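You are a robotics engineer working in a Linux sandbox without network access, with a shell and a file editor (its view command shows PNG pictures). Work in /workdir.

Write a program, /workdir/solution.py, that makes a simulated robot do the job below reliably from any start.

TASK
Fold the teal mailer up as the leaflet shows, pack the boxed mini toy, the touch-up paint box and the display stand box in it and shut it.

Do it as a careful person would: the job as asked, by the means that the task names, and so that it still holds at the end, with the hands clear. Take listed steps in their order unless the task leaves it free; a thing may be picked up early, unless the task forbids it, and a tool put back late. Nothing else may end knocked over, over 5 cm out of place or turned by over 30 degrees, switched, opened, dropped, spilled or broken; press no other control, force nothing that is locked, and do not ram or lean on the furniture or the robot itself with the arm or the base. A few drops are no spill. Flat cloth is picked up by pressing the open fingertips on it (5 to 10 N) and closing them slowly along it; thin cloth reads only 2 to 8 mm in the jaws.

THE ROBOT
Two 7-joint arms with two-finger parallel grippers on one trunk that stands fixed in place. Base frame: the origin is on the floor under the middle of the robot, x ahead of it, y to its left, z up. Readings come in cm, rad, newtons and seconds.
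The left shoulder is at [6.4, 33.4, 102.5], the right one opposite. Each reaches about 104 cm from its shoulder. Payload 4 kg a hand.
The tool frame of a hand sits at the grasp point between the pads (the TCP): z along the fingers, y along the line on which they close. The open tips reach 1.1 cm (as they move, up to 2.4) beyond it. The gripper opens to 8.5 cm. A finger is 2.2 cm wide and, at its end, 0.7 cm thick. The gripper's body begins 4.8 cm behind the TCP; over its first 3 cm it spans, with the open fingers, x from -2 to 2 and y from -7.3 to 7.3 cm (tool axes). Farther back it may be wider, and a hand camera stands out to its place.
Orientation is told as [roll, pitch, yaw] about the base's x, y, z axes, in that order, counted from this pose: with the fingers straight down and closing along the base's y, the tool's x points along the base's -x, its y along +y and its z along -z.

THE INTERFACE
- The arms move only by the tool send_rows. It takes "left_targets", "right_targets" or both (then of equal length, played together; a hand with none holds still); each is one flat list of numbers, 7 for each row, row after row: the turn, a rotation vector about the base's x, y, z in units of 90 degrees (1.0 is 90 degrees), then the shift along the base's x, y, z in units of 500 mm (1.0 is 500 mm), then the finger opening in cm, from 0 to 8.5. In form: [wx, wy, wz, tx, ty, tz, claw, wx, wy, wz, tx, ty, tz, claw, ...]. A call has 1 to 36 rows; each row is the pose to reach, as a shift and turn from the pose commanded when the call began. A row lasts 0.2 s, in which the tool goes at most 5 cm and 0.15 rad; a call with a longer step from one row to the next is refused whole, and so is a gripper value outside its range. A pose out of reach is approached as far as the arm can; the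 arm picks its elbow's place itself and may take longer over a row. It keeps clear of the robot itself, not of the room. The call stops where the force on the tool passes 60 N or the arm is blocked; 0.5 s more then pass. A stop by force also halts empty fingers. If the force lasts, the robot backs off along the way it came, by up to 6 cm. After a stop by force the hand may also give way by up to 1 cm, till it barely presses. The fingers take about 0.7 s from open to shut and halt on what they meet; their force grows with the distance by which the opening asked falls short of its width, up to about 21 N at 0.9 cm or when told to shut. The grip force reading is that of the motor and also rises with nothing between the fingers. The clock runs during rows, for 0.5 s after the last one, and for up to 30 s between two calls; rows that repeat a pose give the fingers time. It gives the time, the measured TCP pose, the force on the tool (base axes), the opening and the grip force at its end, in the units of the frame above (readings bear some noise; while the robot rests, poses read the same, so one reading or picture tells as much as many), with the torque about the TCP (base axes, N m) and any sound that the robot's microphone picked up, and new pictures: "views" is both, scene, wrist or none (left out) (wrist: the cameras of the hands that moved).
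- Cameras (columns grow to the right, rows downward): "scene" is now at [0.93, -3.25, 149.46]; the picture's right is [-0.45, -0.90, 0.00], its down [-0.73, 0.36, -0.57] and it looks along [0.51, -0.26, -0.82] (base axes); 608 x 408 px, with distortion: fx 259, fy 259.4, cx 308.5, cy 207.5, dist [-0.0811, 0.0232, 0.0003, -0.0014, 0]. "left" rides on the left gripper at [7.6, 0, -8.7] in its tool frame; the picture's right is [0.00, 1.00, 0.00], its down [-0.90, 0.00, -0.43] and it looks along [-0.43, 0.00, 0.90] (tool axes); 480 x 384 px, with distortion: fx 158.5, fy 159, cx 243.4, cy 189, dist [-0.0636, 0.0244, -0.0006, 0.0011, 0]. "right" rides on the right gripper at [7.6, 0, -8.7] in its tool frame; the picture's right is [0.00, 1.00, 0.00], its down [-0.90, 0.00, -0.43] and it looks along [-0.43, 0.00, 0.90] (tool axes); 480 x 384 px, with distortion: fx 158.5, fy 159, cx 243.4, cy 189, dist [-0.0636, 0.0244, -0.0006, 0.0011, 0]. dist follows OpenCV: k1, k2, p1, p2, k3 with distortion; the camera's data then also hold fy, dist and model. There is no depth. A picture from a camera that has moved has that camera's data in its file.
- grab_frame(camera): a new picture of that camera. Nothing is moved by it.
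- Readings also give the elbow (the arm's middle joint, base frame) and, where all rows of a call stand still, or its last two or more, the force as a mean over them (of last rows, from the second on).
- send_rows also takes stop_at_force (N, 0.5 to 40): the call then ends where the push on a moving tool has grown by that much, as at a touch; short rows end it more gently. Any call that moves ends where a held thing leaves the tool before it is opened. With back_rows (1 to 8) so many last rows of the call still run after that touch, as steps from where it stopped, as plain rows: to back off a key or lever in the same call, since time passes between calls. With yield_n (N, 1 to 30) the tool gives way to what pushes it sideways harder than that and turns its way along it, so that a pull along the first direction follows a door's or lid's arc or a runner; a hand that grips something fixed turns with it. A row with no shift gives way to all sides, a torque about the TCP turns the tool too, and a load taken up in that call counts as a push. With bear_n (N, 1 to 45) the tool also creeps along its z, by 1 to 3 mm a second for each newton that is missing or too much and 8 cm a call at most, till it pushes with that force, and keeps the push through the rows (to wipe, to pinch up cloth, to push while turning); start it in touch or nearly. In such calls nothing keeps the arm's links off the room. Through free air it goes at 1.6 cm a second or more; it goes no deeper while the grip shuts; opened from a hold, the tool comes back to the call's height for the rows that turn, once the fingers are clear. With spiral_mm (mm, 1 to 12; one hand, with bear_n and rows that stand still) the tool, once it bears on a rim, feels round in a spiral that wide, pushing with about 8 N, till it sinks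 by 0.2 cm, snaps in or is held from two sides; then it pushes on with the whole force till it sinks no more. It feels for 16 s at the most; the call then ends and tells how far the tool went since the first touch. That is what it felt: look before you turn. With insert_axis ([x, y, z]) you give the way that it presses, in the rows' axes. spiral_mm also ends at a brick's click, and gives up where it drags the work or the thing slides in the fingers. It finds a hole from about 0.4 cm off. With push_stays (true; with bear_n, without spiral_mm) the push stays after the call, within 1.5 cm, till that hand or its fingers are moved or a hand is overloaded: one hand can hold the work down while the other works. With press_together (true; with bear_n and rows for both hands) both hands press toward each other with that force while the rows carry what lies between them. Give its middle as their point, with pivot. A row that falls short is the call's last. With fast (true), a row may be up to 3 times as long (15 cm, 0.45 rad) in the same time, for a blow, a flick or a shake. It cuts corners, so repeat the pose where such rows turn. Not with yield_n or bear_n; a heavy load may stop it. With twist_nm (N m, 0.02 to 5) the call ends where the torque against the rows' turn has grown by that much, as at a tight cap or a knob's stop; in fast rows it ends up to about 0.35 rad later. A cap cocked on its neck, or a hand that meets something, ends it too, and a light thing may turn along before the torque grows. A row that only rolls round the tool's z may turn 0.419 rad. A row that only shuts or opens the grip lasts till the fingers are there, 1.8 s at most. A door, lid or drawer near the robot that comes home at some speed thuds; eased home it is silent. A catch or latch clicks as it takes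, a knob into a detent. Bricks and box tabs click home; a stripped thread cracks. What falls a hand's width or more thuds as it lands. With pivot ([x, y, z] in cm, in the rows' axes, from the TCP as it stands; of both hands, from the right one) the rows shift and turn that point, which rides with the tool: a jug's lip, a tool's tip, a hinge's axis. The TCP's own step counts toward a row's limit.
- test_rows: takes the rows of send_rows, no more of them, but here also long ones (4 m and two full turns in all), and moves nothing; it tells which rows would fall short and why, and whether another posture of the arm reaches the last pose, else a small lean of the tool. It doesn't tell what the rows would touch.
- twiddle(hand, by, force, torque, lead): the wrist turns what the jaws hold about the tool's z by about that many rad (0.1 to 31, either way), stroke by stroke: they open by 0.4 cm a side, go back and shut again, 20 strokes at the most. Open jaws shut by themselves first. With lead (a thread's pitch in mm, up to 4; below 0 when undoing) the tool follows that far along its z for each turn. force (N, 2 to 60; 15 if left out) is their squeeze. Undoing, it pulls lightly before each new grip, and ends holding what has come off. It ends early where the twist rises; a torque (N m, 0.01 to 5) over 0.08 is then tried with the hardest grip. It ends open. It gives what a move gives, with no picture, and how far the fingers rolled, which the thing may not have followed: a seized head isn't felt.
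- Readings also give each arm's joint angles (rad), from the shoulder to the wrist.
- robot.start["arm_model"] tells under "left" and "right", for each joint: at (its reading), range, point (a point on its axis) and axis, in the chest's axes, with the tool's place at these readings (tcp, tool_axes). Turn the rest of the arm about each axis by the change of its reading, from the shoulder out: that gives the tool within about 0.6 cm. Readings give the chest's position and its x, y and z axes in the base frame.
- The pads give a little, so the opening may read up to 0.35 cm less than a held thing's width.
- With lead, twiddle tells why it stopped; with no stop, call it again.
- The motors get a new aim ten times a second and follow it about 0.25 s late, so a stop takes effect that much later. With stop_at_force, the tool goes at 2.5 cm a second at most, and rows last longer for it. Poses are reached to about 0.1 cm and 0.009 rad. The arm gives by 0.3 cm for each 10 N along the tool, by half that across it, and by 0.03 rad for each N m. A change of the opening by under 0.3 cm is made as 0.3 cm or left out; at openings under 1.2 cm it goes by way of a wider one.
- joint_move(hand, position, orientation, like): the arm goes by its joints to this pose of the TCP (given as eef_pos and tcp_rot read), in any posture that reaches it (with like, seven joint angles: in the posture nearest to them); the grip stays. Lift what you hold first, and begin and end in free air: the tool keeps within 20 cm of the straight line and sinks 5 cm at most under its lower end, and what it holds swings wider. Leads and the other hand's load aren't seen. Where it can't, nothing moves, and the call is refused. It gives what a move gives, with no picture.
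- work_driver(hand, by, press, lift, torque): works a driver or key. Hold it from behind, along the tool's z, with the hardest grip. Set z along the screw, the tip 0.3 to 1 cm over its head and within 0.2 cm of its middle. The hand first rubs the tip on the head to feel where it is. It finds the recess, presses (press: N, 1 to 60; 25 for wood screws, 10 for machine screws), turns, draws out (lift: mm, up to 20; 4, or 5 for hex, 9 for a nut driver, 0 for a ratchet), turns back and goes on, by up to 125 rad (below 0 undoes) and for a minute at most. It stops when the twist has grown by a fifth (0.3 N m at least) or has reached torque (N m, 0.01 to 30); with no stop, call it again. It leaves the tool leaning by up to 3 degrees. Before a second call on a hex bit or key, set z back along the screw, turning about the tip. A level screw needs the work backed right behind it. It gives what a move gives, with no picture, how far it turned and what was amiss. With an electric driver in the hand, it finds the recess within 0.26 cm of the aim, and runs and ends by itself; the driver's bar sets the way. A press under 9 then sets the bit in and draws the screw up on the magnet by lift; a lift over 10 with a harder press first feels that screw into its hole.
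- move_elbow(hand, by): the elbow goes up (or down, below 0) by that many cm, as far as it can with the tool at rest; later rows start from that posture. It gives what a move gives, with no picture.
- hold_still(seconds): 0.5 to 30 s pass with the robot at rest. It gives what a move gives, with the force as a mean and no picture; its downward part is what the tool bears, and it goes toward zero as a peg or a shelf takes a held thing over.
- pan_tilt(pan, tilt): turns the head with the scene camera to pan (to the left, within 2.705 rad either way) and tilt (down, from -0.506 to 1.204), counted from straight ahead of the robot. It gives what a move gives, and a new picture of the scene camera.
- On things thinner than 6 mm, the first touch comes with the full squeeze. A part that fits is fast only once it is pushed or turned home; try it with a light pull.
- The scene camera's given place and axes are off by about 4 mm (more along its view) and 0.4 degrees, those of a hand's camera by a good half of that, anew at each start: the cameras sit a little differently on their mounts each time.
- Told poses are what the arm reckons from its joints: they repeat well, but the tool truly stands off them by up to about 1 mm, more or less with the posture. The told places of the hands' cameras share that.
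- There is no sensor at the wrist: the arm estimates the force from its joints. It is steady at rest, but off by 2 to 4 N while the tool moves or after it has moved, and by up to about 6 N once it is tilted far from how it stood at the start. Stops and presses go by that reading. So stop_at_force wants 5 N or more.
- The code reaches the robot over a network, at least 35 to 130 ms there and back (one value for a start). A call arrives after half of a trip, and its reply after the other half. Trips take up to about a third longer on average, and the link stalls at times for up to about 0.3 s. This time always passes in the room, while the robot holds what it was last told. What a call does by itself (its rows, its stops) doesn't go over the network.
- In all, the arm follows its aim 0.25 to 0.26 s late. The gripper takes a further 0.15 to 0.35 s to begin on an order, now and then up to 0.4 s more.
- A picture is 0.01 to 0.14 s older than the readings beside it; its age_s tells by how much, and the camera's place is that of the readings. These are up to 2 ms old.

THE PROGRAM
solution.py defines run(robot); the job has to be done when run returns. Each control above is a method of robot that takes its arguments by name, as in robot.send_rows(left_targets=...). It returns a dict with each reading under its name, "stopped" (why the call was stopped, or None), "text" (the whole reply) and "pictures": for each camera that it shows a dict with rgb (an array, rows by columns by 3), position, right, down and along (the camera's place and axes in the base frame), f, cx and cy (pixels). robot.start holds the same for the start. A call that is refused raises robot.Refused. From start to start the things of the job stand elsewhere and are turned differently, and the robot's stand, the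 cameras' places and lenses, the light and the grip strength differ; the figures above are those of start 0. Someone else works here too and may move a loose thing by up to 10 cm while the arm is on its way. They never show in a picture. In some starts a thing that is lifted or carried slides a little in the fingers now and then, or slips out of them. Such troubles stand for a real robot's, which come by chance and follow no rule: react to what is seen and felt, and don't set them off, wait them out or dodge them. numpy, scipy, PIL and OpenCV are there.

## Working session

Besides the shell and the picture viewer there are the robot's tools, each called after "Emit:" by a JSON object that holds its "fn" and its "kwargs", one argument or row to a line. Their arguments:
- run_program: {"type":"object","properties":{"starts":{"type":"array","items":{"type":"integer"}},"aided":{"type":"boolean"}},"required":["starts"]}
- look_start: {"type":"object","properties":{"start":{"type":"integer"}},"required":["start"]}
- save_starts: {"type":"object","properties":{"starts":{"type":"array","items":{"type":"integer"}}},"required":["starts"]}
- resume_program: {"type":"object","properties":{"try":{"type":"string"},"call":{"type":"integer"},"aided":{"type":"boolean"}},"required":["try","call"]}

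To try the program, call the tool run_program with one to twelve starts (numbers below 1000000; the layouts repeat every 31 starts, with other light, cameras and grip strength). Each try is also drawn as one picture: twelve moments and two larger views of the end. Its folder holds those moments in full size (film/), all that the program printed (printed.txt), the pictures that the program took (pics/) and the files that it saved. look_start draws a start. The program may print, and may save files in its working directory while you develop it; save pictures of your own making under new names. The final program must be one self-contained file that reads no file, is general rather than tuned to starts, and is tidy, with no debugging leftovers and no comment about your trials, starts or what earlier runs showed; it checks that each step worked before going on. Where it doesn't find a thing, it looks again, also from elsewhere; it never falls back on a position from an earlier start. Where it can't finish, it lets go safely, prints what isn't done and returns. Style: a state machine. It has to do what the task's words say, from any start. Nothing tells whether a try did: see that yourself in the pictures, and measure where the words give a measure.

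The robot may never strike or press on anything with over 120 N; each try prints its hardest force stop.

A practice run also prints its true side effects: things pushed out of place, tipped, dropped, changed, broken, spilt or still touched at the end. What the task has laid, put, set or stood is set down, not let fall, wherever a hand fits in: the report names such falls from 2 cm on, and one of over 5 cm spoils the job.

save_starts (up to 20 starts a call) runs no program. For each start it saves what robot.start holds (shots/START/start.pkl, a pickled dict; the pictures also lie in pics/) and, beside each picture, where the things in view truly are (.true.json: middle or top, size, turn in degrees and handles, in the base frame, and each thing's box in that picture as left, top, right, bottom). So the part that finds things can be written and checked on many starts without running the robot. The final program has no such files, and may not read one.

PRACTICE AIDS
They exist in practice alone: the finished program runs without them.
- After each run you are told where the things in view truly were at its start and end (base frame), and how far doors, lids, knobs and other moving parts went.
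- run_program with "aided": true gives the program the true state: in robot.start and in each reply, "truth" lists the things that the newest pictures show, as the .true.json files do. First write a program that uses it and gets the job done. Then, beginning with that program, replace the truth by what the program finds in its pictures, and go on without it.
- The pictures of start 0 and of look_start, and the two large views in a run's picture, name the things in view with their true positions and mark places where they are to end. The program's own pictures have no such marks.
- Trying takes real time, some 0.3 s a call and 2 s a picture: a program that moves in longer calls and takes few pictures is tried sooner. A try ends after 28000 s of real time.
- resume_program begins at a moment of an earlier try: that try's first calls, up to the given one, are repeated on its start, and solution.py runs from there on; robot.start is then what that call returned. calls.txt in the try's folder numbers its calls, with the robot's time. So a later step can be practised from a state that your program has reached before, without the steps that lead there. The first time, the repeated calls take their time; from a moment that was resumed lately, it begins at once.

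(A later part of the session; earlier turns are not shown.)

```bash
cd /workdir && sed -n 286,300p src/f_job.py; cat src/d_plan.py; cat src/e_hands.py
```

```text
        seen = self.close_look(name, side)
        in_reach = self.planner.hand_room(side, seen.frame.place(grasp.pose)) > -0.3
        if seen.frame.apart(item.frame, 3) > 2.5 or seen.size != item.size or not in_reach:
            raise Trouble(f'the {name} is not where it seemed to be')
        self.items[name] = seen._replace(close_up=False)
        if self.go(side, [hover, grasp.pose], 1, seen.frame, touch=8):
            raise Trouble(f'the fingers met something by the {name}')
        if not self.hands.clasp(side, grasp.width):
            raise Trouble(f'the {name} is not in the fingers')
        self.carried = grasp
        del self.items[name]
        self.hands.move({side: [raised(self.hands.sent[side], CARRY_HEIGHT)]}, 1)

    def check_load(self):
        if self.hands.read(self.carried.side, 'gripper_force') < 0.4:


# ---------------------------------------------------------------- planning

# Boxes around the blank, (half width, least y, greatest y), and around it and the fingers that fold it.
LOW_PARTS = ((23, -6.2, 6.2), (14.7, -12.4, 12.4))
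FLAT_PARTS = LOW_PARTS + ((13.6, 0, 24), (7.7, 0, 30))
WORK_PARTS = LOW_PARTS + ((27, -1.5, 1.5), (17, -10, 12.4))

ARMS_APART = 14
TRUNK = (-30, -24), (13, 24)

Grasp = namedtuple('Grasp', 'side pose width')


def footprint_gap(frames, parts, points):
    """For each point, its least distance from these parts of the mailer at any of these places."""
    return np.min([box_distance(frame.from_base(points)[..., :2], (-x, y0), (x, y1))
                   for frame in frames for x, y0, y1 in parts], axis=0)


def way_between(start, end):
    return [start.toward(end, share) for share in np.linspace(0, 1, int(start.apart(end, 23) / 5) + 2)]


class Planner:
    """Chooses places for the mailer and the items, and the hands that work on them."""

    def __init__(self, arms, table):
        self.arms, self.table, self.known = arms, table, {}

    def room(self, poses, origins, yaw):
        """For each place of a frame: by how much these (side, pose) are in reach, clear of the leaflet,
        and away from under the other arm."""
        R, origins = rz(yaw), np.atleast_2d(origins)[:, None]
        wrists = vec([wrist_of(pose) for _, pose in poses]) @ R.T + origins
        cameras = vec([pose.p + pose.R @ (5, 0, -12) for _, pose in poses]) @ R.T + origins
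        sides = vec([side for side, _ in poses])
        rooms = [self.table.gap(wrists) - 6, self.table.gap(cameras) - 6, box_distance(wrists[..., :2], *TRUNK)]
        for s in set(sides):
            arm, own = self.arms[s], wrists[:, sides == s]
            span, other = (own.mean(axis=1, keepdims=True) - arm.shoulder)[..., :2], (wrists[:, sides != s] - arm.shoulder)[..., :2]
            share = np.clip((other * span).sum(axis=-1) / length(span) ** 2, 0, 1)
            rooms += [arm.margin(own), (length(other - share[..., None] * span) - ARMS_APART) / 2]
        return np.hstack(rooms).min(axis=1)

    def room_for(self, work, side, origins, yaw):
        if (work, side) not in self.known:
            self.known[work, side] = work(side)
        return self.room(self.known[work, side], origins, yaw)

    def either(self, work, origins, yaw):
        return np.maximum(*(self.room_for(work, s, origins, yaw) for s in SIDES))

    def best_side(self, work, frame):
        return max(SIDES, key=lambda s: self.room_for(work, s, frame.origin, frame.yaw)[0])

    def support(self, points, origins, yaw):
        points = np.c_[points, np.zeros(len(points))] @ rz(yaw).T + np.atleast_2d(origins)[:, None]
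        return self.table.inside(points).min(axis=1)

    def wall_room(self, origins, yaw):
        resting = list(product((-9.3, 9.3), (-6.2, 6.2))) + [(-19.8, 0), (19.8, 0)]
        return np.min([self.room_for(wall_work, 0, origins, yaw), self.either(back_work, origins, yaw),
                       2 * self.support(resting, origins, yaw) - 3], axis=0)

    def lid_room(self, origins, yaw):
        resting = list(product((-9.3, 9.3), (-6.2, 6.2)))
        return np.min([self.room_for(wing_work, s, origins, yaw) for s in SIDES]
                      + [self.either(work, origins, yaw) for work in (flap_work, tuck_work)]
                      + [2 * self.support(resting, origins, yaw) - 2], axis=0)

    def work_place(self, start, room, items):
        """The place on the table with the best room that is near the start and disturbs few items."""
        table, ranked = self.table, []
        grid = list(product(np.arange(12, table.width - 11, 2), np.arange(7, 32, 2), [0]))
        origins = table.frame.to_base(grid)
        for yaw in start.yaw + np.arange(-110, 111, 5):
            if abs(wrap(yaw - table.frame.yaw)) < 80:
                score = np.minimum(room(origins, yaw), 4) - 0.04 * length(origins - start.origin) - 0.02 * abs(yaw - start.yaw)
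                ranked += [(score[i], Frame(*origins[i, :2], yaw)) for i in np.argsort(-score)[:25]]
        ranked = sorted(ranked, key=lambda entry: -entry[0])[:120]
        return max(ranked, key=lambda entry: entry[0] - sum(
            cost for corners, cost in items if self.in_the_way(start, entry[1], corners)))[1]

    @staticmethod
    def in_the_way(start, end, corners):
        return min(footprint_gap(way_between(start, end), LOW_PARTS, corners).min(),
                   footprint_gap([end], WORK_PARTS, corners).min()) < 1.0

    def short_of_edge(self, frame, side):
        """How much farther the blank has to stick out over the table's front for a finger to get under it."""
        return self.table.frame.from_base(frame.to_base([(5 * side + dx, -9.8, 0) for dx in (-1.5, 1.5)]))[:, 1].max()

    def edge_place(self, start, items, enough=4):
        """Where along the table's front the blank is to overhang, and the hand that goes under it."""
        options = []
        for side, slide in product(SIDES, np.arange(-30, 31, 2)):
            short = self.short_of_edge(start, side)
            shift = self.table.frame.R @ (slide, np.clip(0, -short - 3, -short - 0.6), 0)
            frame = Frame(start.x + shift[0], start.y + shift[1], start.yaw)
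            room = min(self.room_for(front_work, side, frame.origin, frame.yaw)[0],
                       self.support([(-3.7 * side, 3.7), (-4 * side, 10.2), (0, 20)], frame.origin, frame.yaw)[0] - 1.2)
            upset = sum(footprint_gap(way_between(start, frame)[1:], FLAT_PARTS, c).min() < 0.5 for c in items)
            options.append((min(room, enough) - 0.1 * length(shift) - upset, frame, side))
        return max(options, key=lambda option: option[0])[1:]

    def look_pose(self, side, frame, scenery):
        """A pose beside the mailer from which the hand's camera sees it and the head's view stays free."""
        beside = bearing(frame.origin) - 100 * side

        def at(way):
            return Pose(frame.origin + vec(22 * cos(way), 22 * sin(way), 17), aim(way + 180, way, 38), 0)

        def score(way):
            room = min(self.room([(side, at(way))], (0, 0, 0), 0)[0], hand_gap(at(way), scenery), 5)
            return room - 0.06 * abs(way - beside)
        return at(max(beside + np.arange(-60, 61, 6), key=score))

    def aside(self, side, points):
        """A pose near a hand's own shoulder that keeps clear of these points."""
        poses = [Pose(vec(x, -side * y, TABLE_Z + 27), aim(side * 45), 0) for x, y in ((38, 36), (33, 42), (30, 50))]
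        return max(poses, key=lambda pose: min(hand_gap(pose, points), 8))

    def grasps(self, item, leans, scenery, headings=(90, 270)):
        """The ways to take an item, in its own frame, that are in reach and clear: (room, grasp), best first."""
        options = []
        for side, heading, lean, spare in product(SIDES, headings, leans, (2.2, 1.2)):
            width = item.size[0] if heading % 180 else item.size[1]
            low = max(0.3 + 1.1 * sin(lean), item.size[2] - 1.3)
            pose = Pose(vec(0, 0, low), aim(heading, heading + 180, lean), min(8.5, width + spare))
            room = self.hand_room(side, item.frame.place(pose))
            if room > 0:
                room = min(room, 4 * hand_gap(item.frame.place(pose), scenery), 3)
                penalty = (0.5 * (width > item.size[0]) - 0.4 * spare + lean / 100
                           + length(item.frame.origin - self.arms[side].shoulder) / 12)
                options.append((room - penalty, room, Grasp(side, pose, width)))
        return [option[1:] for option in sorted(options, key=lambda option: -option[0]) if option[1] > 0]

    def hand_room(self, side, pose):
        """The room of one pose in the base frame; the camera must not point at the arm's own shoulder."""
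        home = bearing(self.arms[side].shoulder - wrist_of(pose))
        return min(self.room([(side, pose)], (0, 0, 0), 0)[0], (abs(wrap(unaim(pose.R)[0] - home)) - 35) / 5)

    def packing_grasp(self, item, mailer, scenery):
        """(room, grasp) of the best way to take an item so that it can go straight into the mailer."""
        for room, grasp in self.grasps(item, (22,), scenery):
            inside = min(self.hand_room(grasp.side, mailer.place(in_mailer(x, z, 4)))
                         for x, z in ((-2.5, 1), (2.5, 1), (0, 10)))
            if inside > 0:
                return min(room, inside), grasp
        return -1, None

    def parking(self, item, others, keep_out, mailer, scenery, later):
        """(grasp, place) to set an item down out of the way, where it can be packed from later; or None.
        The scenery is what stands about now, 'later' what will when the item is packed."""
        table, corners = self.table, cover(item_corners(item.size)[[0, 2, 6, 4]], 3)
        spots = table.frame.to_base(list(product(np.arange(3, table.width, 2), np.arange(3, table.depth, 2), [0])))

        def free(points):
            return np.min([keep_out(points), table.inside(points), table.gap(points)]
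                          + [length(points - other.frame.origin) - 5 for other in others], axis=0)
        space = free(spots) - 3
        order = [i for i in np.argsort(0.08 * length(spots - item.frame.origin) - np.minimum(space, 2.5)) if space[i] > -1]
        options, grasps = [], self.grasps(item, (0, 22, 32, 40, 48), scenery, range(0, 360, 90))
        for side in SIDES:
            shoulder = self.arms[side].shoulder
            near = [spots[i] for i in order if length((spots[i] - shoulder)[:2]) < 78]
            for room, grasp in [option for option in grasps if option[1].side == side][:2]:
                found = []
                for spot, offset in product(near[:60:2], (0, -35, 35, -70, 70, 110, -110)):
                    place = Frame(*spot[:2], bearing(spot - shoulder) + offset - unaim(grasp.pose.R)[0])
                    pose = place.place(grasp.pose)
                    fit = min(self.hand_room(side, pose), free(place.to_base(corners)).min(), 3)
                    if fit > max([0] + found):
                        fit = min(fit, 4 * hand_gap(pose, scenery), self.packing_grasp(item._replace(frame=place), mailer, later)[0])
                        found.append(fit)
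                        options.append((min(fit, 2) + room / 2 - length(spot - item.frame.origin) / 20, fit, grasp, place))
        return max((option for option in options if option[1] > 0.5), key=lambda option: option[0], default=(None,) * 4)[2:]



# ---------------------------------------------------------------- driving the arms

class Hands:
    """Moves the two hands through poses in the base frame and keeps their readings."""

    def __init__(self, robot):
        self.robot, self.readings, self.clicks = robot, dict(robot.start), 0
        self.arms = {s: Arm(robot.start, HAND[s]) for s in SIDES}
        self.sent = {s: self.measured(s, min(8.5, self.read(s, 'gripper_width'))) for s in SIDES}

    def read(self, side, name):
        return self.readings[HAND[side] + '_' + name]

    def measured(self, side, width):
        R = tool_axes(self.read(side, 'tcp_rot'))
        return Pose(vec(self.read(side, 'eef_pos')) + R[:, 2] * tip_length(width), R, width)

    def take_in(self, reply):
        self.readings.update(reply)
        self.clicks += sum(line.count('click') for line in reply['text'].splitlines() if line.startswith('heard'))

    def wait(self, seconds):
        self.take_in(self.robot.hold_still(seconds=seconds))

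    def rows(self, paths, step):
        """The paths cut into rows, with the hands passing their n-th poses together."""
        rows = {s: [self.sent[s]] for s in paths}
        for goals in zip(*paths.values()):
            legs = [(rows[s][-1], goal, rotvec(goal.R @ rows[s][-1].R.T)) for s, goal in zip(paths, goals)]
            count = 1 + int(max(max(length(b.p - a.p) / step, length(spin) / min(0.12, 0.04 + step / 20),
                                    abs(b.w - a.w) / 2) for a, b, spin in legs))
            for s, (a, b, spin) in zip(paths, legs):
                rows[s] += [Pose(a.p + share * (b.p - a.p), Rotation.from_rotvec(share * spin).as_matrix() @ a.R,
                                 a.w + share * (b.w - a.w)) for share in np.arange(1, count + 1) / count]
        return {s: poses[1:] for s, poses in rows.items()}

    def row(self, side, pose):
        start = self.sent[side]
        shift = pose.p - pose.R[:, 2] * tip_length(pose.w) - start.p + start.R[:, 2] * tip_length(start.w)
        return np.r_[rotvec(pose.R @ start.R.T) / (np.pi / 2), shift / 50, np.clip(pose.w, 0, 8.5)]

    def move(self, paths, step=3.5, touch=None):
        """Plays {side: poses}. With 'touch' it ends at that force and tells so. A stop for what has left
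        the fingers is passed over, as the callers check their grips; any other stop is trouble."""
        rows = self.rows(paths, step)
        options, lead = {'stop_at_force': touch} if touch else {}, next(iter(rows))
        while rows[lead]:
            batch = {s: poses[:36] for s, poses in rows.items()}
            targets = {HAND[s] + '_targets': np.concatenate([self.row(s, pose) for pose in poses]).tolist()
                       for s, poses in batch.items()}
            self.take_in(self.robot.send_rows(**targets, **options))
            stopped = self.readings['stopped'] or ''
            row = re.search(r'row (\d+)', stopped)
            done = int(row.group(1)) if row else len(batch[lead])
            self.sent.update({s: poses[:done][-1] for s, poses in batch.items()})
            if stopped:
                self.resync(SIDES if 'limit' in stopped else rows)
            if 'left the' in stopped:
                return self.move({s: poses[done:] or poses[-1:] for s, poses in rows.items()}, step, touch)
            if stopped and touch and length(self.force(lead)) < 40:
                return True
            if stopped or any(self.lag(s) > 0.7 + length(self.force(s)) / 11 for s in rows):
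                self.resync(rows)
                raise Trouble(stopped or 'a hand fell short of its goal')
            rows = {s: poses[done:] for s, poses in rows.items()}
        return False

    def force(self, side):
        return vec(self.read(side, 'contact_force'))

    def lag(self, side):
        sent, now = self.sent[side], self.measured(side, self.sent[side].w)
        return length(sent.p - now.p) + 3 * length(rotvec(sent.R @ now.R.T))

    def resync(self, sides):
        for s in sides:
            self.sent[s] = self.measured(s, self.sent[s].w)

    def grip(self, side, width):
        """Sets the opening with the fingertips in place, and returns the opening reached."""
        self.move({side: [self.sent[side]._replace(w=width)] * 5})
        return self.read(side, 'gripper_width')

    def clasp(self, side, width):
        """Shuts the fingers on a light carton by small steps, till the motor just feels it, and tells whether
        that was at this width. The jaws take no step under 0.3 cm, so they back off before each finer one."""
        coarse = np.arange(0.25, self.sent[side].w - width - 0.3, 0.32)[::-1]
        for spare in (*coarse, *np.arange(-0.1, -0.5, -0.07)):
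            if spare < -0.15:
                self.grip(side, width + spare + 0.45)
            self.grip(side, width + spare)
            if self.read(side, 'gripper_force') > 1.5:
                return spare < 0
        return False

    def solids(self):
        """Boxes, by their corners, around both hands and arms."""
        boxes = []
        for s in SIDES:
            hand = self.measured(s, self.read(s, 'gripper_width'))
            boxes += [box_corners(low - 0.6, high + 0.6) @ hand.R.T + hand.p for low, high in zip(*hand_boxes(hand.w))]
            boxes += [box_corners(p - 5.5, p + 5.5) for p in self.arms[s].links(self.read(s, 'joint angles'))]
        return boxes

    def routes(self, side, goal, detours):
        """Ways up, across and down to a goal, the lowest and straightest first."""
        start = self.sent[side]
        (heading, lean), (end_heading, end_lean) = unaim(start.R), unaim(goal.R)
        spin = wrap(end_heading - heading)
        spin = min((spin, spin - np.copysign(360, spin)), key=lambda way: self.strain(side, goal, way) + abs(way) / 400)
        least = max(min(start.p[2], goal.p[2]), TABLE_Z + 3.5)
        heights = [least] + [TABLE_Z + z for z in (9, 14, 20, 27, 33) if TABLE_Z + z > least + 1]
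        for height, via, haste in product(heights, [[]] + [[point] for point in detours], (1, 0.4, 2.5)):
            corners = vec([(*start.p[:2], max(start.p[2], height))] + [(*point[:2], height) for point in via]
                          + [(*goal.p[:2], max(goal.p[2], height))])
            gone = np.r_[0, np.cumsum(length(np.diff(corners, axis=0)) + 0.01)]
            route = []
            for share in np.linspace(0, 1, 2 + int(max(gone[-1] / 4, abs(spin) / 18, length(end_lean - lean) / 12))):
                turned = share if haste == 1 else np.interp(share, (0, 1 / (1 + haste), 1), (0, haste / (1 + haste), 1))
                tilt = lean + turned * (end_lean - lean)
                point = vec([np.interp(share * gone[-1], gone, column) for column in corners.T])
                route.append(Pose(point, aim(heading + turned * spin, bearing(tilt), length(tilt)),
                                  goal.w if share > 0.5 else start.w))
            yield route + [goal]

    def strain(self, side, goal, spin):
        """How far the wrist's joints would pass their limits, if the camera swung by this much on the way."""
        start, arm, joints, worst = self.sent[side], self.arms[side], self.read(side, 'joint angles'), 0
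        (heading, lean), end_lean = unaim(start.R), unaim(goal.R)[1]
        for share in np.linspace(0, 1, 3 + int(abs(spin) / 40))[1:]:
            tilt = lean + share * (end_lean - lean)
            R = aim(heading + share * spin, bearing(tilt), length(tilt))
            joints = arm.inverse(Pose(start.p + share * (goal.p - start.p), R, goal.w), joints)[0]
            worst = max(0, abs(joints[6]) - 2.7, abs(joints[4]) - 2.7)
        return 3 * worst

    def other_arm_gap(self, side, pose):
        other, links = self.sent[-side], self.arms[-side].links(self.read(-side, 'joint angles'))
        return min(hand_gap(pose, hand_points(other).reshape(-1, 3)), hand_gap(pose, links) - 5.5)

    def plan(self, side, goal, scenery, table, detours=(), loaded=False):
        """The first route that keeps 2 cm from the scenery, the leaflet and the other arm, or else the one
        that comes nearest to that. A loaded hand keeps low and over the table, in case its load slips."""
        links = self.arms[-side].links(self.read(-side, 'joint angles'))
        scenery = np.vstack([scenery, hand_points(self.sent[-side]).reshape(-1, 3)])

        def gap(pose):
            gaps = [hand_gap(pose, scenery), hand_gap(pose, links) - 5.5, table.gap(hand_points(pose)).min()]
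            return min(gaps + ([load_gap(pose, scenery), table.inside(pose.p) - 2] if loaded else []))

        ends, best = [(pose, gap(pose)) for pose in (self.sent[side], goal)], (np.inf, None)
        for route in self.routes(side, goal, detours):
            shortfall = loaded * 0.15 * max(0, route[1].p[2] - max(end.p[2] for end, _ in ends))
            for pose in self.rows({side: route}, 3)[side]:
                wanted = min([2] + [clear + 0.25 * length(pose.p - end.p) - 0.3 for end, clear in ends])
                shortfall = max(shortfall, wanted - gap(pose), -1 - self.arms[side].margin(wrist_of(pose)))
                if shortfall > best[0] - 0.1:
                    break
            else:
                best = shortfall, route
                if not shortfall:
                    break
        return best[1]

    def twisted(self, side):
        """Whether an arm's shoulder or wrist has swung over to the side where its joints soon run out."""
        joints = vec(self.read(side, 'joint angles'))
        return joints[1] < 0 or np.abs(joints).max() > 2.75 or (joints[5] < -0.2 and abs(joints[4]) > 1.6)

    def unwind(self, side, pose):
        """Takes a hand to a pose in free air by its joints, in an easy posture."""
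        place = {'position': (pose.p - pose.R[:, 2] * tip_length(self.sent[side].w)).tolist(),
                 'orientation': Rotation.from_matrix(pose.R @ READING_AXES).as_euler('xyz').tolist()}
        with suppress(self.robot.Refused):
            self.take_in(self.robot.joint_move(hand=HAND[side], like=EASY_POSTURE.tolist(), **place))
            self.resync([side])
```

```bash
cd /workdir && cat src/c_moves.py
```

```text
# ---------------------------------------------------------------- the moves, in the mailer's frame
# Folded card springs back by over a third, so each crease is bent well past square and held there.

# A finger's way round a crease, the seconds that it stays, and its way back.
Stroke = namedtuple('Stroke', 'side out seconds back')
# Fingertips that pin the card to the table, and how far they are sent into it.
Pin = namedtuple('Pin', 'side pose depth')

UPRIGHT_GRIP = aim(90, -90, 22)
LID_HINGE = vec(0, 6.275, 6.375)
LID_LENGTH = 11.9


def edge_at(point, R, width=0, across=0, along=0):
    """The pose that puts an edge of the fingertips, so far off in the tool's x and y, at a point."""
    return Pose(vec(point) - R[:, 0] * across - R[:, 1] * along, R, width)


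def lowest_edge_at(point, R, width=0):
    return edge_at(point, R, width, -1.1 * np.sign(R[2, 0]) * (abs(R[2, 0]) > 0.05))


def raised(pose, height):
    return pose._replace(p=pose.p + (0, 0, height))


def pin_for_drag(s):
    return Pin(s, lowest_edge_at((4 * s, 3, 0), aim(180, 0, 35, s), 4), 0.6)


def pin_back_wall(s):
    return Pin(s, lowest_edge_at((4 * s, 10.2, 0), aim(90, 0, 35, s)), 1.8)


def pin_base(s):
    return Pin(s, lowest_edge_at((3.7 * s, 3.7, 0), aim(180, 0, 40, s)), 1.8)


def pin_side(s):
    return Pin(s, lowest_edge_at((19.2 * s, 0, 0), aim(140, -40, 30, s), 6.5), 1.8)


def swing_stroke(s):
    """Gets under the overhanging front edge and swings the base up, which breaks the back crease."""
    R = aim(90, -90, 25)

    def at(angle, radius=17):
        return edge_at((5 * s, 6.15 - radius * cos(angle), 0.13 + radius * sin(angle)), R, across=1.1)
    out = [edge_at((5 * s, -14, -2.8), R, across=1.1), at(-9.5, 17.6), at(-3, 17.4), at(5, 17.3)]
    return Stroke(s, out + [at(a) for a in (15, 30, 45, 60, 68)], 4, [at(a) for a in (60, 45, 30, 15)] + [at(15, 22)])


def front_stroke(s, start=0, most=150):
    """Gets under the overhanging front wall, or behind it if it is up already, and bends it over."""
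    R = aim(90, -90, 25)

    def at(angle, radius=5):
        y, z = -6.15 - radius * cos(angle) - 0.13 * sin(angle), 0.13 + radius * sin(angle) - 0.13 * cos(angle)
        return edge_at((np.interp(angle, (20, 70), (5, 3.6)) * s, y, z), R, across=1.1)
    if start < 35:
        out = [edge_at((5 * s, -14, -2.8), R, across=1.1), at(-29, 5.9), at(-10, 5.3), at(5, 5.2), at(20, 5.1)]
    else:
        out = [at(start - 22, 8.5), at(start - 22)]
    out += [at(a) for a in (45, 70, 90, 115, 130, most) if a > start - 20]
    return Stroke(s, out, 7, [at(a) for a in (125, 105, 85, 65)] + [at(60, 9)])


def behind_wing(s, angle, radius=14):
    point = (11.7 * s, 6.15 + radius * cos(angle) + 0.9 * sin(angle), radius * sin(angle) - 0.2 * cos(angle))
    return edge_at(point, aim(180, 0, 28, s), across=1.1)


def back_stroke(s, start, most=165):
    """Raises the back wall by the lid's wing, slides down onto the wall itself and bends it over."""
    def on_wall(angle, x, radius):
        point = (x * s, 6.85 + radius * cos(angle) + 0.13 * sin(angle), radius * sin(angle) - 0.13 * cos(angle))
        return edge_at(point, aim(180, 25, 25, s), across=-1.1)
    out = [behind_wing(s, start - 8, 17.5)] + [behind_wing(s, a) for a in np.linspace(start - 8, 118, 8)]
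    out += [on_wall(128, 11, 13), on_wall(136, 7.5, 11), on_wall(142, 5, 8), on_wall(146, 4, 5.5), on_wall(most, 4, 5.5)]
    back = [on_wall(146, 4, 5.5), on_wall(138, 5, 8), on_wall(130, 7.5, 11), on_wall(122, 11, 13)]
    return Stroke(s, out, 7, back + [behind_wing(s, a) for a in (110, 95, 80, 70)] + [behind_wing(s, 70, 18)])


def nudge_stroke(s, start):
    """Sets the back wall square again after its ears have pushed it out."""
    out = [behind_wing(s, start - 10, 18), behind_wing(s, start - 10), behind_wing(s, 85), behind_wing(s, 94)]
    return Stroke(s, out, 2, [behind_wing(s, 72), behind_wing(s, 72, 18)])


def ear_stroke(s, wall, wall_angle=85):
    """Sweeps an ear round its crease. At the back the hand leans far, to keep clear of the lid and its wing."""
    hinge = 6.2 + 1.8 * cos(wall_angle)

    def at(angle, radius=4.2):
        x, y = (9 + radius * cos(angle)) * s, hinge - radius * sin(angle)
        if wall == 'front':
            return Pose(vec(x, -y, 2.8), aim(180, 0, 5, s), 0)
        toward, lean, z = (np.interp(angle, (0, 45, 95), steps) for steps in ((-10, -35, -68), (55, 50, 43), (3.2, 3.6, 3.9)))
        return Pose(vec(x, y, z), aim(toward + 180, toward, lean, s), 0)
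    out = [at(-38, 9), at(-60, 6.6), at(-30, 4.6), at(0, 4.4)] if wall == 'back' else [at(-46, 6.4), at(-27, 5.3), at(0, 4.7)]
    out += [at(20, 4.4)] + [at(a) for a in (45, 70, 95, 115, 133)]
    return Stroke(s, out, 5, [at(a) for a in (115, 95, 70, 45)] + [at(30, 7)])


def wing_stroke(s):
    def at(angle, radius=4.3):
        toward = np.interp(angle, (30, 60, 90, 115, 138), (0, -10, -25, -42, -60))
        return Pose(vec((8.2 + radius * cos(angle)) * s, 6.5 - radius * sin(angle), 11.3), aim(150, toward, 55, s), 0)
    out = [at(-25, 8.5), at(-32, 4.9)] + [at(a) for a in (-10, 15, 40, 65, 90, 105, 120, 135)]
    return Stroke(s, out, 5, [at(a) for a in (115, 95, 75, 55)] + [at(50, 8)])


def on_front_wall(s, width=0, y=-6.25, lean=36):
    return Pose(vec(3.7 * s, y, 4.0), aim(180, 0, lean, s), width)


def tipped(s, angle, pivot):
    """The grip on the front wall, with the blank tipped about a line on that hand's side."""
    pose, R, line = on_front_wall(s), ry(angle * s), vec(pivot * s, 0, 0)
    return Pose(line + R @ (pose.p - line), R @ pose.R, 0)


def side_wall_paths(s):
    """A finger's ways to go under a side's strip, to lift it, to stand it up and to roll it inward."""
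    def finger(x, z, width=0, outward=10, forward=22):
        return edge_at((x * s, 0, z), ry(outward * s) @ aim(90, -90, forward), width, along=-s * width / 2)

    def lifting(angle, outward, forward, radius=11.4):
        return finger(9.3 + radius * cos(angle) + 0.9 * sin(angle), radius * sin(angle) - 0.6 * cos(angle), 0, outward, forward)

    def rolling(angle):
        x = 9 + 4.8 * cos(angle) + (0.825 if angle < 180 else 0.125) * sin(angle)
        width = np.clip(9.5 - x + min(1.3, (270 - angle) / 40), 0.9, 6.6)
        return finger(x, 6.4 + 4.8 * sin(angle) - 0.15 * cos(angle), width)
    return ([finger(26, 2, 0, 40, 0), finger(21.3, 1.8, 0, 40, 0)],
            [lifting(15, 40, 0, 11.8), lifting(25, 40, 0, 11.6)],
            [lifting(*a) for a in ((35, 40, 4), (45, 40, 8), (60, 33, 14), (75, 22, 19), (92, 10, 22))],
            [rolling(a) for a in range(105, 256, 15)] + [on_side_wall(s, 1.5)])


def on_side_wall(s, width, rock=0):
    return Pose(vec(8.98 * s, 0, 2), ry(rock * s) @ UPRIGHT_GRIP, width)


def over_side_wall(s, z):
    return lowest_edge_at((8.6 * s, 0, z), UPRIGHT_GRIP)


def on_side_top(s, z):
    """One fingertip on top of a side wall, clear of the lid."""
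    R = aim(90, 0, 40, s)
    return edge_at((9.15 * s, -2, z), R, 3, along=1.5 * np.sign(R[2, 1]))


def on_lid(lid, distance):
    return LID_HINGE + distance * vec(0, -sin(lid), cos(lid))


def on_flap(lid, flap, distance):
    return on_lid(lid, LID_LENGTH) + distance * vec(0, -sin(lid + flap), cos(lid + flap))


def flap_grip(s, lid, flap, width=0, distance=2.6):
    return Pose(on_flap(lid, flap, distance) + (3.5 * s, 0, 0), rx(lid + flap) @ aim(180, 0, 30, s), width)


def flap_path(s):
    return [flap_grip(s, -flap / 12, flap) for flap in np.linspace(0, 92, 7)]


def tuck_paths(s):
    """One finger bends the flap in and the other brings the lid down, till the flap is behind the
    front wall; then the second finger alone presses the lid home."""
    def both(lid, flap, lean=0, width=None):
        front = on_flap(lid, flap, 3.2) + HALF_CARD * vec(0, cos(lid + flap), sin(lid + flap))
        across, normal = vec(0, cos(lean), sin(lean)), vec(0, cos(lid), sin(lid))
        width = width or ((LID_HINGE - front) @ normal + HALF_CARD) / (across @ normal)
        return Pose(front + across * width / 2 + (3 * s, 0, 0), rx(lean) @ aim(180, 0, 0, s), width)

    def rear(lid, distance):
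        point = on_lid(lid, distance) + HALF_CARD * vec(0, cos(lid), sin(lid)) + (3 * s, 0, 0)
        return Pose(point - 4 * vec(0, cos(10), sin(10)), rx(10) @ aim(180, 0, 0, s), 8)
    start = both(0, 45, width=6)
    bend = [raised(start, 3), both(0, 55, width=6), both(0, 80, width=5), both(0, 100, width=4)]
    lower = [both(lid, 110) for lid in (5, 15, 25, 35, 45)] + [both(55, 110, 3), both(62, 110, 9)]
    enter = [both(67, 108, 13), both(71, 106, 16)]
    return bend + lower, enter, [rear(72, 6.5), rear(78, 7), rear(84, 7.5), rear(90, 8), rear(92, 8)]


def in_mailer(x, z, width=0, y=0.1):
    return Pose(vec(x, y, z), UPRIGHT_GRIP, width)


def poses_of(*parts):
    """(side, pose) for all poses of strokes, pins and (side, poses) pairs."""
    poses = []
    for part in parts:
        if isinstance(part, Stroke):
            poses += [(part.side, pose) for pose in part.out + part.back]
        elif isinstance(part, Pin):
            poses.append((part.side, part.pose))
        else:
            poses += [(part[0], pose) for pose in part[1]]
    return poses


def front_work(s):
    return poses_of(swing_stroke(s), front_stroke(s), pin_back_wall(-s), pin_base(-s))


def back_work(s):
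    return poses_of(back_stroke(s, 25), nudge_stroke(s, 78), pin_side(-s))


def wall_work(_=None):
    return [pose for s in SIDES for pose in poses_of(
        ear_stroke(s, 'back'), ear_stroke(s, 'front'), pin_side(s), (s, [on_front_wall(s)]),
        (s, sum(side_wall_paths(s), [])))]


def wing_work(s):
    return poses_of(wing_stroke(s), (-s, [on_front_wall(-s)]))


def flap_work(s):
    return poses_of((s, flap_path(s) + [flap_grip(s, 0, 0, 5, 8)]), (-s, [on_front_wall(-s)]))


def tuck_work(s):
    return poses_of((s, sum(tuck_paths(s), [])), (-s, [on_side_top(-s, 6)]))
```

```bash
cd /workdir && cat src/a_geom.py
```

```text
"""Fold the teal mailer as its leaflet shows, pack the three small boxes in it and shut it.

Lengths are in cm and angles in degrees. The mailer's frame has its origin on the table under the
middle of the base, x to the right and y toward the lid. A side is +1 (right) or -1 (left) and
names both a side of the mailer and the hand that works there.
"""
import re
from collections import Counter, namedtuple
from contextlib import suppress
from itertools import product

import cv2
import numpy as np
from scipy.optimize import least_squares, minimize
from scipy.spatial.transform import Rotation

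TABLE_Z = 74.0
SIDES = (1, -1)
HAND = {1: 'right', -1: 'left'}
CAMERAS = ('scene', 'right', 'left')
ITEMS = {'boxed mini toy': (4.2, 7.5, 2.6),
         'touch-up paint box': (3.6, 7.0, 1.8),
         'display stand box': (3.6, 5.0, 1.6)}


class Trouble(Exception):
    """A step did not go as it should."""


# ---------------------------------------------------------------- geometry

def vec(*values):
    return np.array(values if len(values) > 1 else values[0], float)


def cos(angle):
    return np.cos(np.radians(angle))


def sin(angle):
    return np.sin(np.radians(angle))


def wrap(angle):
    return (angle + 180) % 360 - 180


def bearing(v):
    return np.degrees(np.arctan2(v[1], v[0]))


def length(v):
    return np.linalg.norm(v, axis=-1)


def turn(axis, angle):
    """Rotation matrix about a unit axis."""
    x, y, z = axis
    k = np.array([[0, -z, y], [z, 0, -x], [-y, x, 0]])
    return np.eye(3) + sin(angle) * k + (1 - cos(angle)) * k @ k


def rx(angle):
    return turn((1, 0, 0), angle)


def ry(angle):
    return turn((0, 1, 0), angle)


def rz(angle):
    return turn((0, 0, 1), angle)


def rotvec(matrix):
    return Rotation.from_matrix(matrix).as_rotvec()


def box_corners(low, high):
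    return vec(list(product(*zip(low, high))))


def box_distance(points, low, high):
    """Signed distance of points from an axis-parallel box."""
    gap = np.maximum(np.subtract(low, points), np.subtract(points, high))
    return length(np.maximum(gap, 0)) + np.minimum(gap.max(axis=-1), 0)


# A hand's pose: the point between its fingertips, its axes and its opening.
Pose = namedtuple('Pose', 'p R w')


class Frame:
    """A place and heading on the table top."""

    def __init__(self, x, y, yaw):
        self.x, self.y, self.yaw = x, y, yaw
        self.origin = vec(x, y, TABLE_Z)
        self.R = rz(yaw)

    def to_base(self, points):
        return np.asarray(points, float) @ self.R.T + self.origin

    def from_base(self, points):
        return (np.asarray(points, float) - self.origin) @ self.R

    def place(self, pose):
        return Pose(self.to_base(pose.p), self.R @ pose.R, pose.w)

    def moved(self, dx, dy, dyaw=0):
        return Frame(*self.to_base((dx, dy, 0))[:2], self.yaw + dyaw)

    def toward(self, other, share):
        x, y, _ = self.origin + share * (other.origin - self.origin)
        return Frame(x, y, self.yaw + share * wrap(other.yaw - self.yaw))

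    def apart(self, other, radius=10):
        """How far a point at this radius goes from one frame to the other, at most."""
        return length(self.origin - other.origin) + radius * np.radians(abs(wrap(self.yaw - other.yaw)))


# ---------------------------------------------------------------- the mailer

def rectangle(x0, x1, y0, y1):
    return [(x0, y0), (x1, y0), (x1, y1), (x0, y1)]


def cut_blank():
    """For each panel: its parent, a point of its crease, the way it points from there, its outline."""
    flap = [(7.7, 24.3), (7.7, 28.5), (7.2, 29.5), (6.2, 29.9)]
    wing = [(8.2, 12.5), (9.9, 13.1), (11.5, 14.4), (12.8, 16.1), (13.6, 17.9), (13.6, 21.6), (8.2, 23.5)]
    ear = [(9, 6.45), (14.7, 6.45), (14.7, 10.75), (12, 12.25), (9, 12.25)]
    panels = {'base': (None, None, None, rectangle(-9.3, 9.3, -6.15, 6.15)),
              'front': ('base', (0, -6.15), (0, -1), rectangle(-9, 9, -12.4, -6.15)),
              'back': ('base', (0, 6.15), (0, 1), rectangle(-9, 9, 6.15, 12.4)),
              'lid': ('back', (0, 12.4), (0, 1), rectangle(-8.2, 8.2, 12.4, 24.3)),
              'flap': ('lid', (0, 24.3), (0, 1), flap + [(-x, y) for x, y in flap[::-1]])}
    for s in SIDES:
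        for name, parent, x, outline in (
                ('front ear', 'front', 9, [(x, -y) for x, y in ear]),
                ('back ear', 'back', 9, ear),
                ('outer', 'base', 9.3, rectangle(9.3, 15.65, -6.15, 6.15)),
                ('top', ('outer', s), 15.65, rectangle(15.65, 16.3, -5.9, 5.9)),
                ('inner', ('top', s), 16.3, [(16.3, -5.8), (22.52, -5.6), (22.52, 5.6), (16.3, 5.8)]),
                ('wing', 'lid', 8.2, wing)):
            panels[name, s] = (parent, (s * x, 0), (s, 0), vec(outline) * (s, 1))
    return {name: (*panel[:3], np.c_[panel[3], np.full(len(panel[3]), HALF_CARD)])
            for name, panel in panels.items()}


HALF_CARD = 0.125
PANELS = cut_blank()


def fold(angles):
    """The outlines of all panels, in the mailer's frame, with the creases at these angles.
    With 'rocked', the blank lies on its back wall and lid, and its base stands off the table."""
    rock, back = rx(-angles.get('back', 0) * angles.get('rocked', 0)), vec(0, 6.15, HALF_CARD)
    placed, outlines = {None: (rock, back - rock @ back)}, {}
    for name, (parent, hinge, way, outline) in PANELS.items():
        R, t = placed[parent]
        if angles.get(name):
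            point, bend = vec(*hinge, HALF_CARD), turn((way[1], -way[0], 0), angles[name])
            R, t = R @ bend, t + R @ (point - bend @ point)
        placed[name] = R, t
        outlines[name] = outline @ R.T + t
    return outlines


def cover(outline, step=1.0):
    """Points all over a convex outline."""
    middle, points = outline.mean(axis=0), []
    rings = int(length(outline - middle).max() / step / 1.5) + 1
    for ring in np.arange(1, rings + 1) / rings:
        corners = middle + ring * (outline - middle)
        for a, b in zip(corners, np.roll(corners, -1, axis=0)):
            points.append(np.linspace(a, b, int(length(b - a) / step) + 1, endpoint=False))
    return np.vstack(points + [middle])


def item_corners(size):
    return box_corners((-size[0] / 2, -size[1] / 2, 0), (size[0] / 2, size[1] / 2, size[2]))


# ---------------------------------------------------------------- the robot's body

READING_AXES = np.diag([-1.0, 1.0, -1.0])
FINGERS_DOWN = np.diag([1.0, -1.0, -1.0])
WRIST_BEHIND_TCP = 31.0
REACH = (25.5, 72.5)
EASY_POSTURE = vec(-0.5, 0.6, -0.7, 1.8, -0.3, 0.9, 1.0)


def tip_length(width):
    """How far the fingertips stand out beyond the TCP."""
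    return np.sqrt(5.715 ** 2 - (min(width, 8.5) / 2 - 0.51) ** 2) - 3.215


def tool_axes(roll_pitch_yaw):
    return Rotation.from_euler('xyz', roll_pitch_yaw).as_matrix() @ READING_AXES


def aim(camera, toward=0, lean=0, side=1):
    """Fingers down with the camera on that bearing, then the wrist leant over toward a bearing.
    For side -1 it is the mirror image."""
    if side < 0:
        camera, toward = 180 - camera, 180 - toward
    return turn((-sin(toward), cos(toward), 0), lean) @ rz(camera) @ FINGERS_DOWN


def unaim(R):
    """The camera's bearing and the lean, as a level vector, of a hand's axes."""
    toward, lean = bearing(-R[:, 2]), np.degrees(np.arccos(np.clip(-R[2, 2], -1, 1)))
    return bearing(turn((-sin(toward), cos(toward), 0), -lean) @ R[:, 0]), lean * vec(cos(toward), sin(toward))


def wrist_of(pose):
    return pose.p - pose.R[:, 2] * (WRIST_BEHIND_TCP + tip_length(pose.w))


def hand_boxes(width):
    """Boxes around the parts of a hand, in tool axes from the fingertips: (lows, highs)."""
    half, parts = width / 2, []
    for x, y0, y1, u0, u1 in ((1.1, half, half + 0.7, 0, 0.7), (1.1, half, half + 1.3, 0.7, 4),
                              (2, half, min(7.3, half + 3.3), 4, 5.6),
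                              (2, 0.6 * half, np.clip(half + 3.3, 4.9, 7.3), 5.6, 7.2)):
        parts += [(-x, x, y0, y1, u0, u1), (-x, x, -y1, -y0, u0, u1)]
    knuckle = 6.3 + min(1, half / 3)
    parts += [(-2, 2, -knuckle, knuckle, 7.2, 11), (-3.75, 3.75, -4.2, 4.2, 9, 15), (-6, -3, -2.5, 2.5, 10, 15),
              (3, 9.5, -2.3, 2.3, 10, 14), (0, 8, -4.5, 4.5, 15, 19.5), (-4.5, 4.5, -4.5, 4.5, 15, 35)]
    x0, x1, y0, y1, u0, u1 = vec(parts).T
    return np.c_[x0, y0, -u1], np.c_[x1, y1, -u0]


BOX_GRID = vec(list(product((0, 0.5, 1), (0, 0.5, 1), (0, 0.25, 0.5, 0.75, 1))))


def hand_points(pose):
    """Points on each box of a hand: boxes by points by 3."""
    low, high = hand_boxes(pose.w)
    return (low[:, None] + BOX_GRID * (high - low)[:, None]) @ pose.R.T + pose.p


def hand_gap(pose, points):
    local = (points - pose.p) @ pose.R
    local = local[length(local + (0, 0, 15)) < 28]
    return box_distance(local[:, None], *hand_boxes(pose.w)).min() if len(local) else 20.0


def load_gap(pose, points):
    """How far points are from an item in the fingers, however it is turned."""
    offset = points - pose.p
    return np.maximum(length(offset[:, :2]) - 4.3, np.abs(offset[:, 2]) - 1.5).min()


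class Arm:
    """Kinematics of one arm, in the base frame."""

    def __init__(self, start, hand):
        model, chest = start['arm_model'][hand], vec(start['chest position'])
        self.zero = vec(model['at'])
        self.low, self.high = vec(model['range']).T
        self.points = vec(model['point']) + chest
        self.axes = vec(model['axis']) / length(vec(model['axis']))[:, None]
        self.tcp = vec(model['tcp']) + chest
        self.R = tool_axes(start[hand + '_tcp_rot'])
        self.shoulder = self.points[1]

    def forward(self, joints):
        """The TCP, the tool's axes, and each joint's place and axis."""
        R, t, places, axes = np.eye(3), np.zeros(3), [], []
        for point, axis, angle in zip(self.points, self.axes, np.degrees(joints - self.zero)):
            places.append(R @ point + t)
            axes.append(R @ axis)
            step = turn(axis, angle)
            R, t = R @ step, t + R @ (point - step @ point)
        return R @ self.tcp + t, R @ self.R, vec(places), vec(axes)

    def inverse(self, pose, joints):
        """Joint angles for a pose, going on from the given ones, and the error that is left."""
        goal, joints = pose.p - pose.R[:, 2] * tip_length(pose.w), vec(joints)
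        for attempt in range(25):
            tcp, R, places, axes = self.forward(joints)
            error = np.r_[(goal - tcp) / 30, rotvec(pose.R @ R.T)]
            if attempt and np.abs(error).max() < 2e-3:
                break
            jacobian = np.vstack([np.cross(axes, tcp - places).T / 30, axes.T])
            ease = 0.1 * (EASY_POSTURE - joints) * (0, 0, 1, 0, 0.5, 0, 0.2) * (attempt < 3)
            step = ease + jacobian.T @ np.linalg.solve(jacobian @ jacobian.T + 2e-3 * np.eye(6), error - jacobian @ ease)
            joints += step / max(1, np.abs(step).max() / 0.4)
            joints[1::2] = np.clip(joints[1::2], self.low[1::2], self.high[1::2])
        return joints, np.abs(error).max()

    def links(self, joints, count=10):
        """Points along the upper arm and the forearm."""
        places = self.forward(vec(joints))[2]
        return np.vstack([np.linspace(places[1], places[3], count), np.linspace(places[3], places[5], count)])

    def margin(self, wrists):
        """How far these places of the wrist lie inside the arm's reach."""
        distance = length(wrists - self.shoulder)
        return np.minimum(distance - REACH[0], REACH[1] - distance)
```

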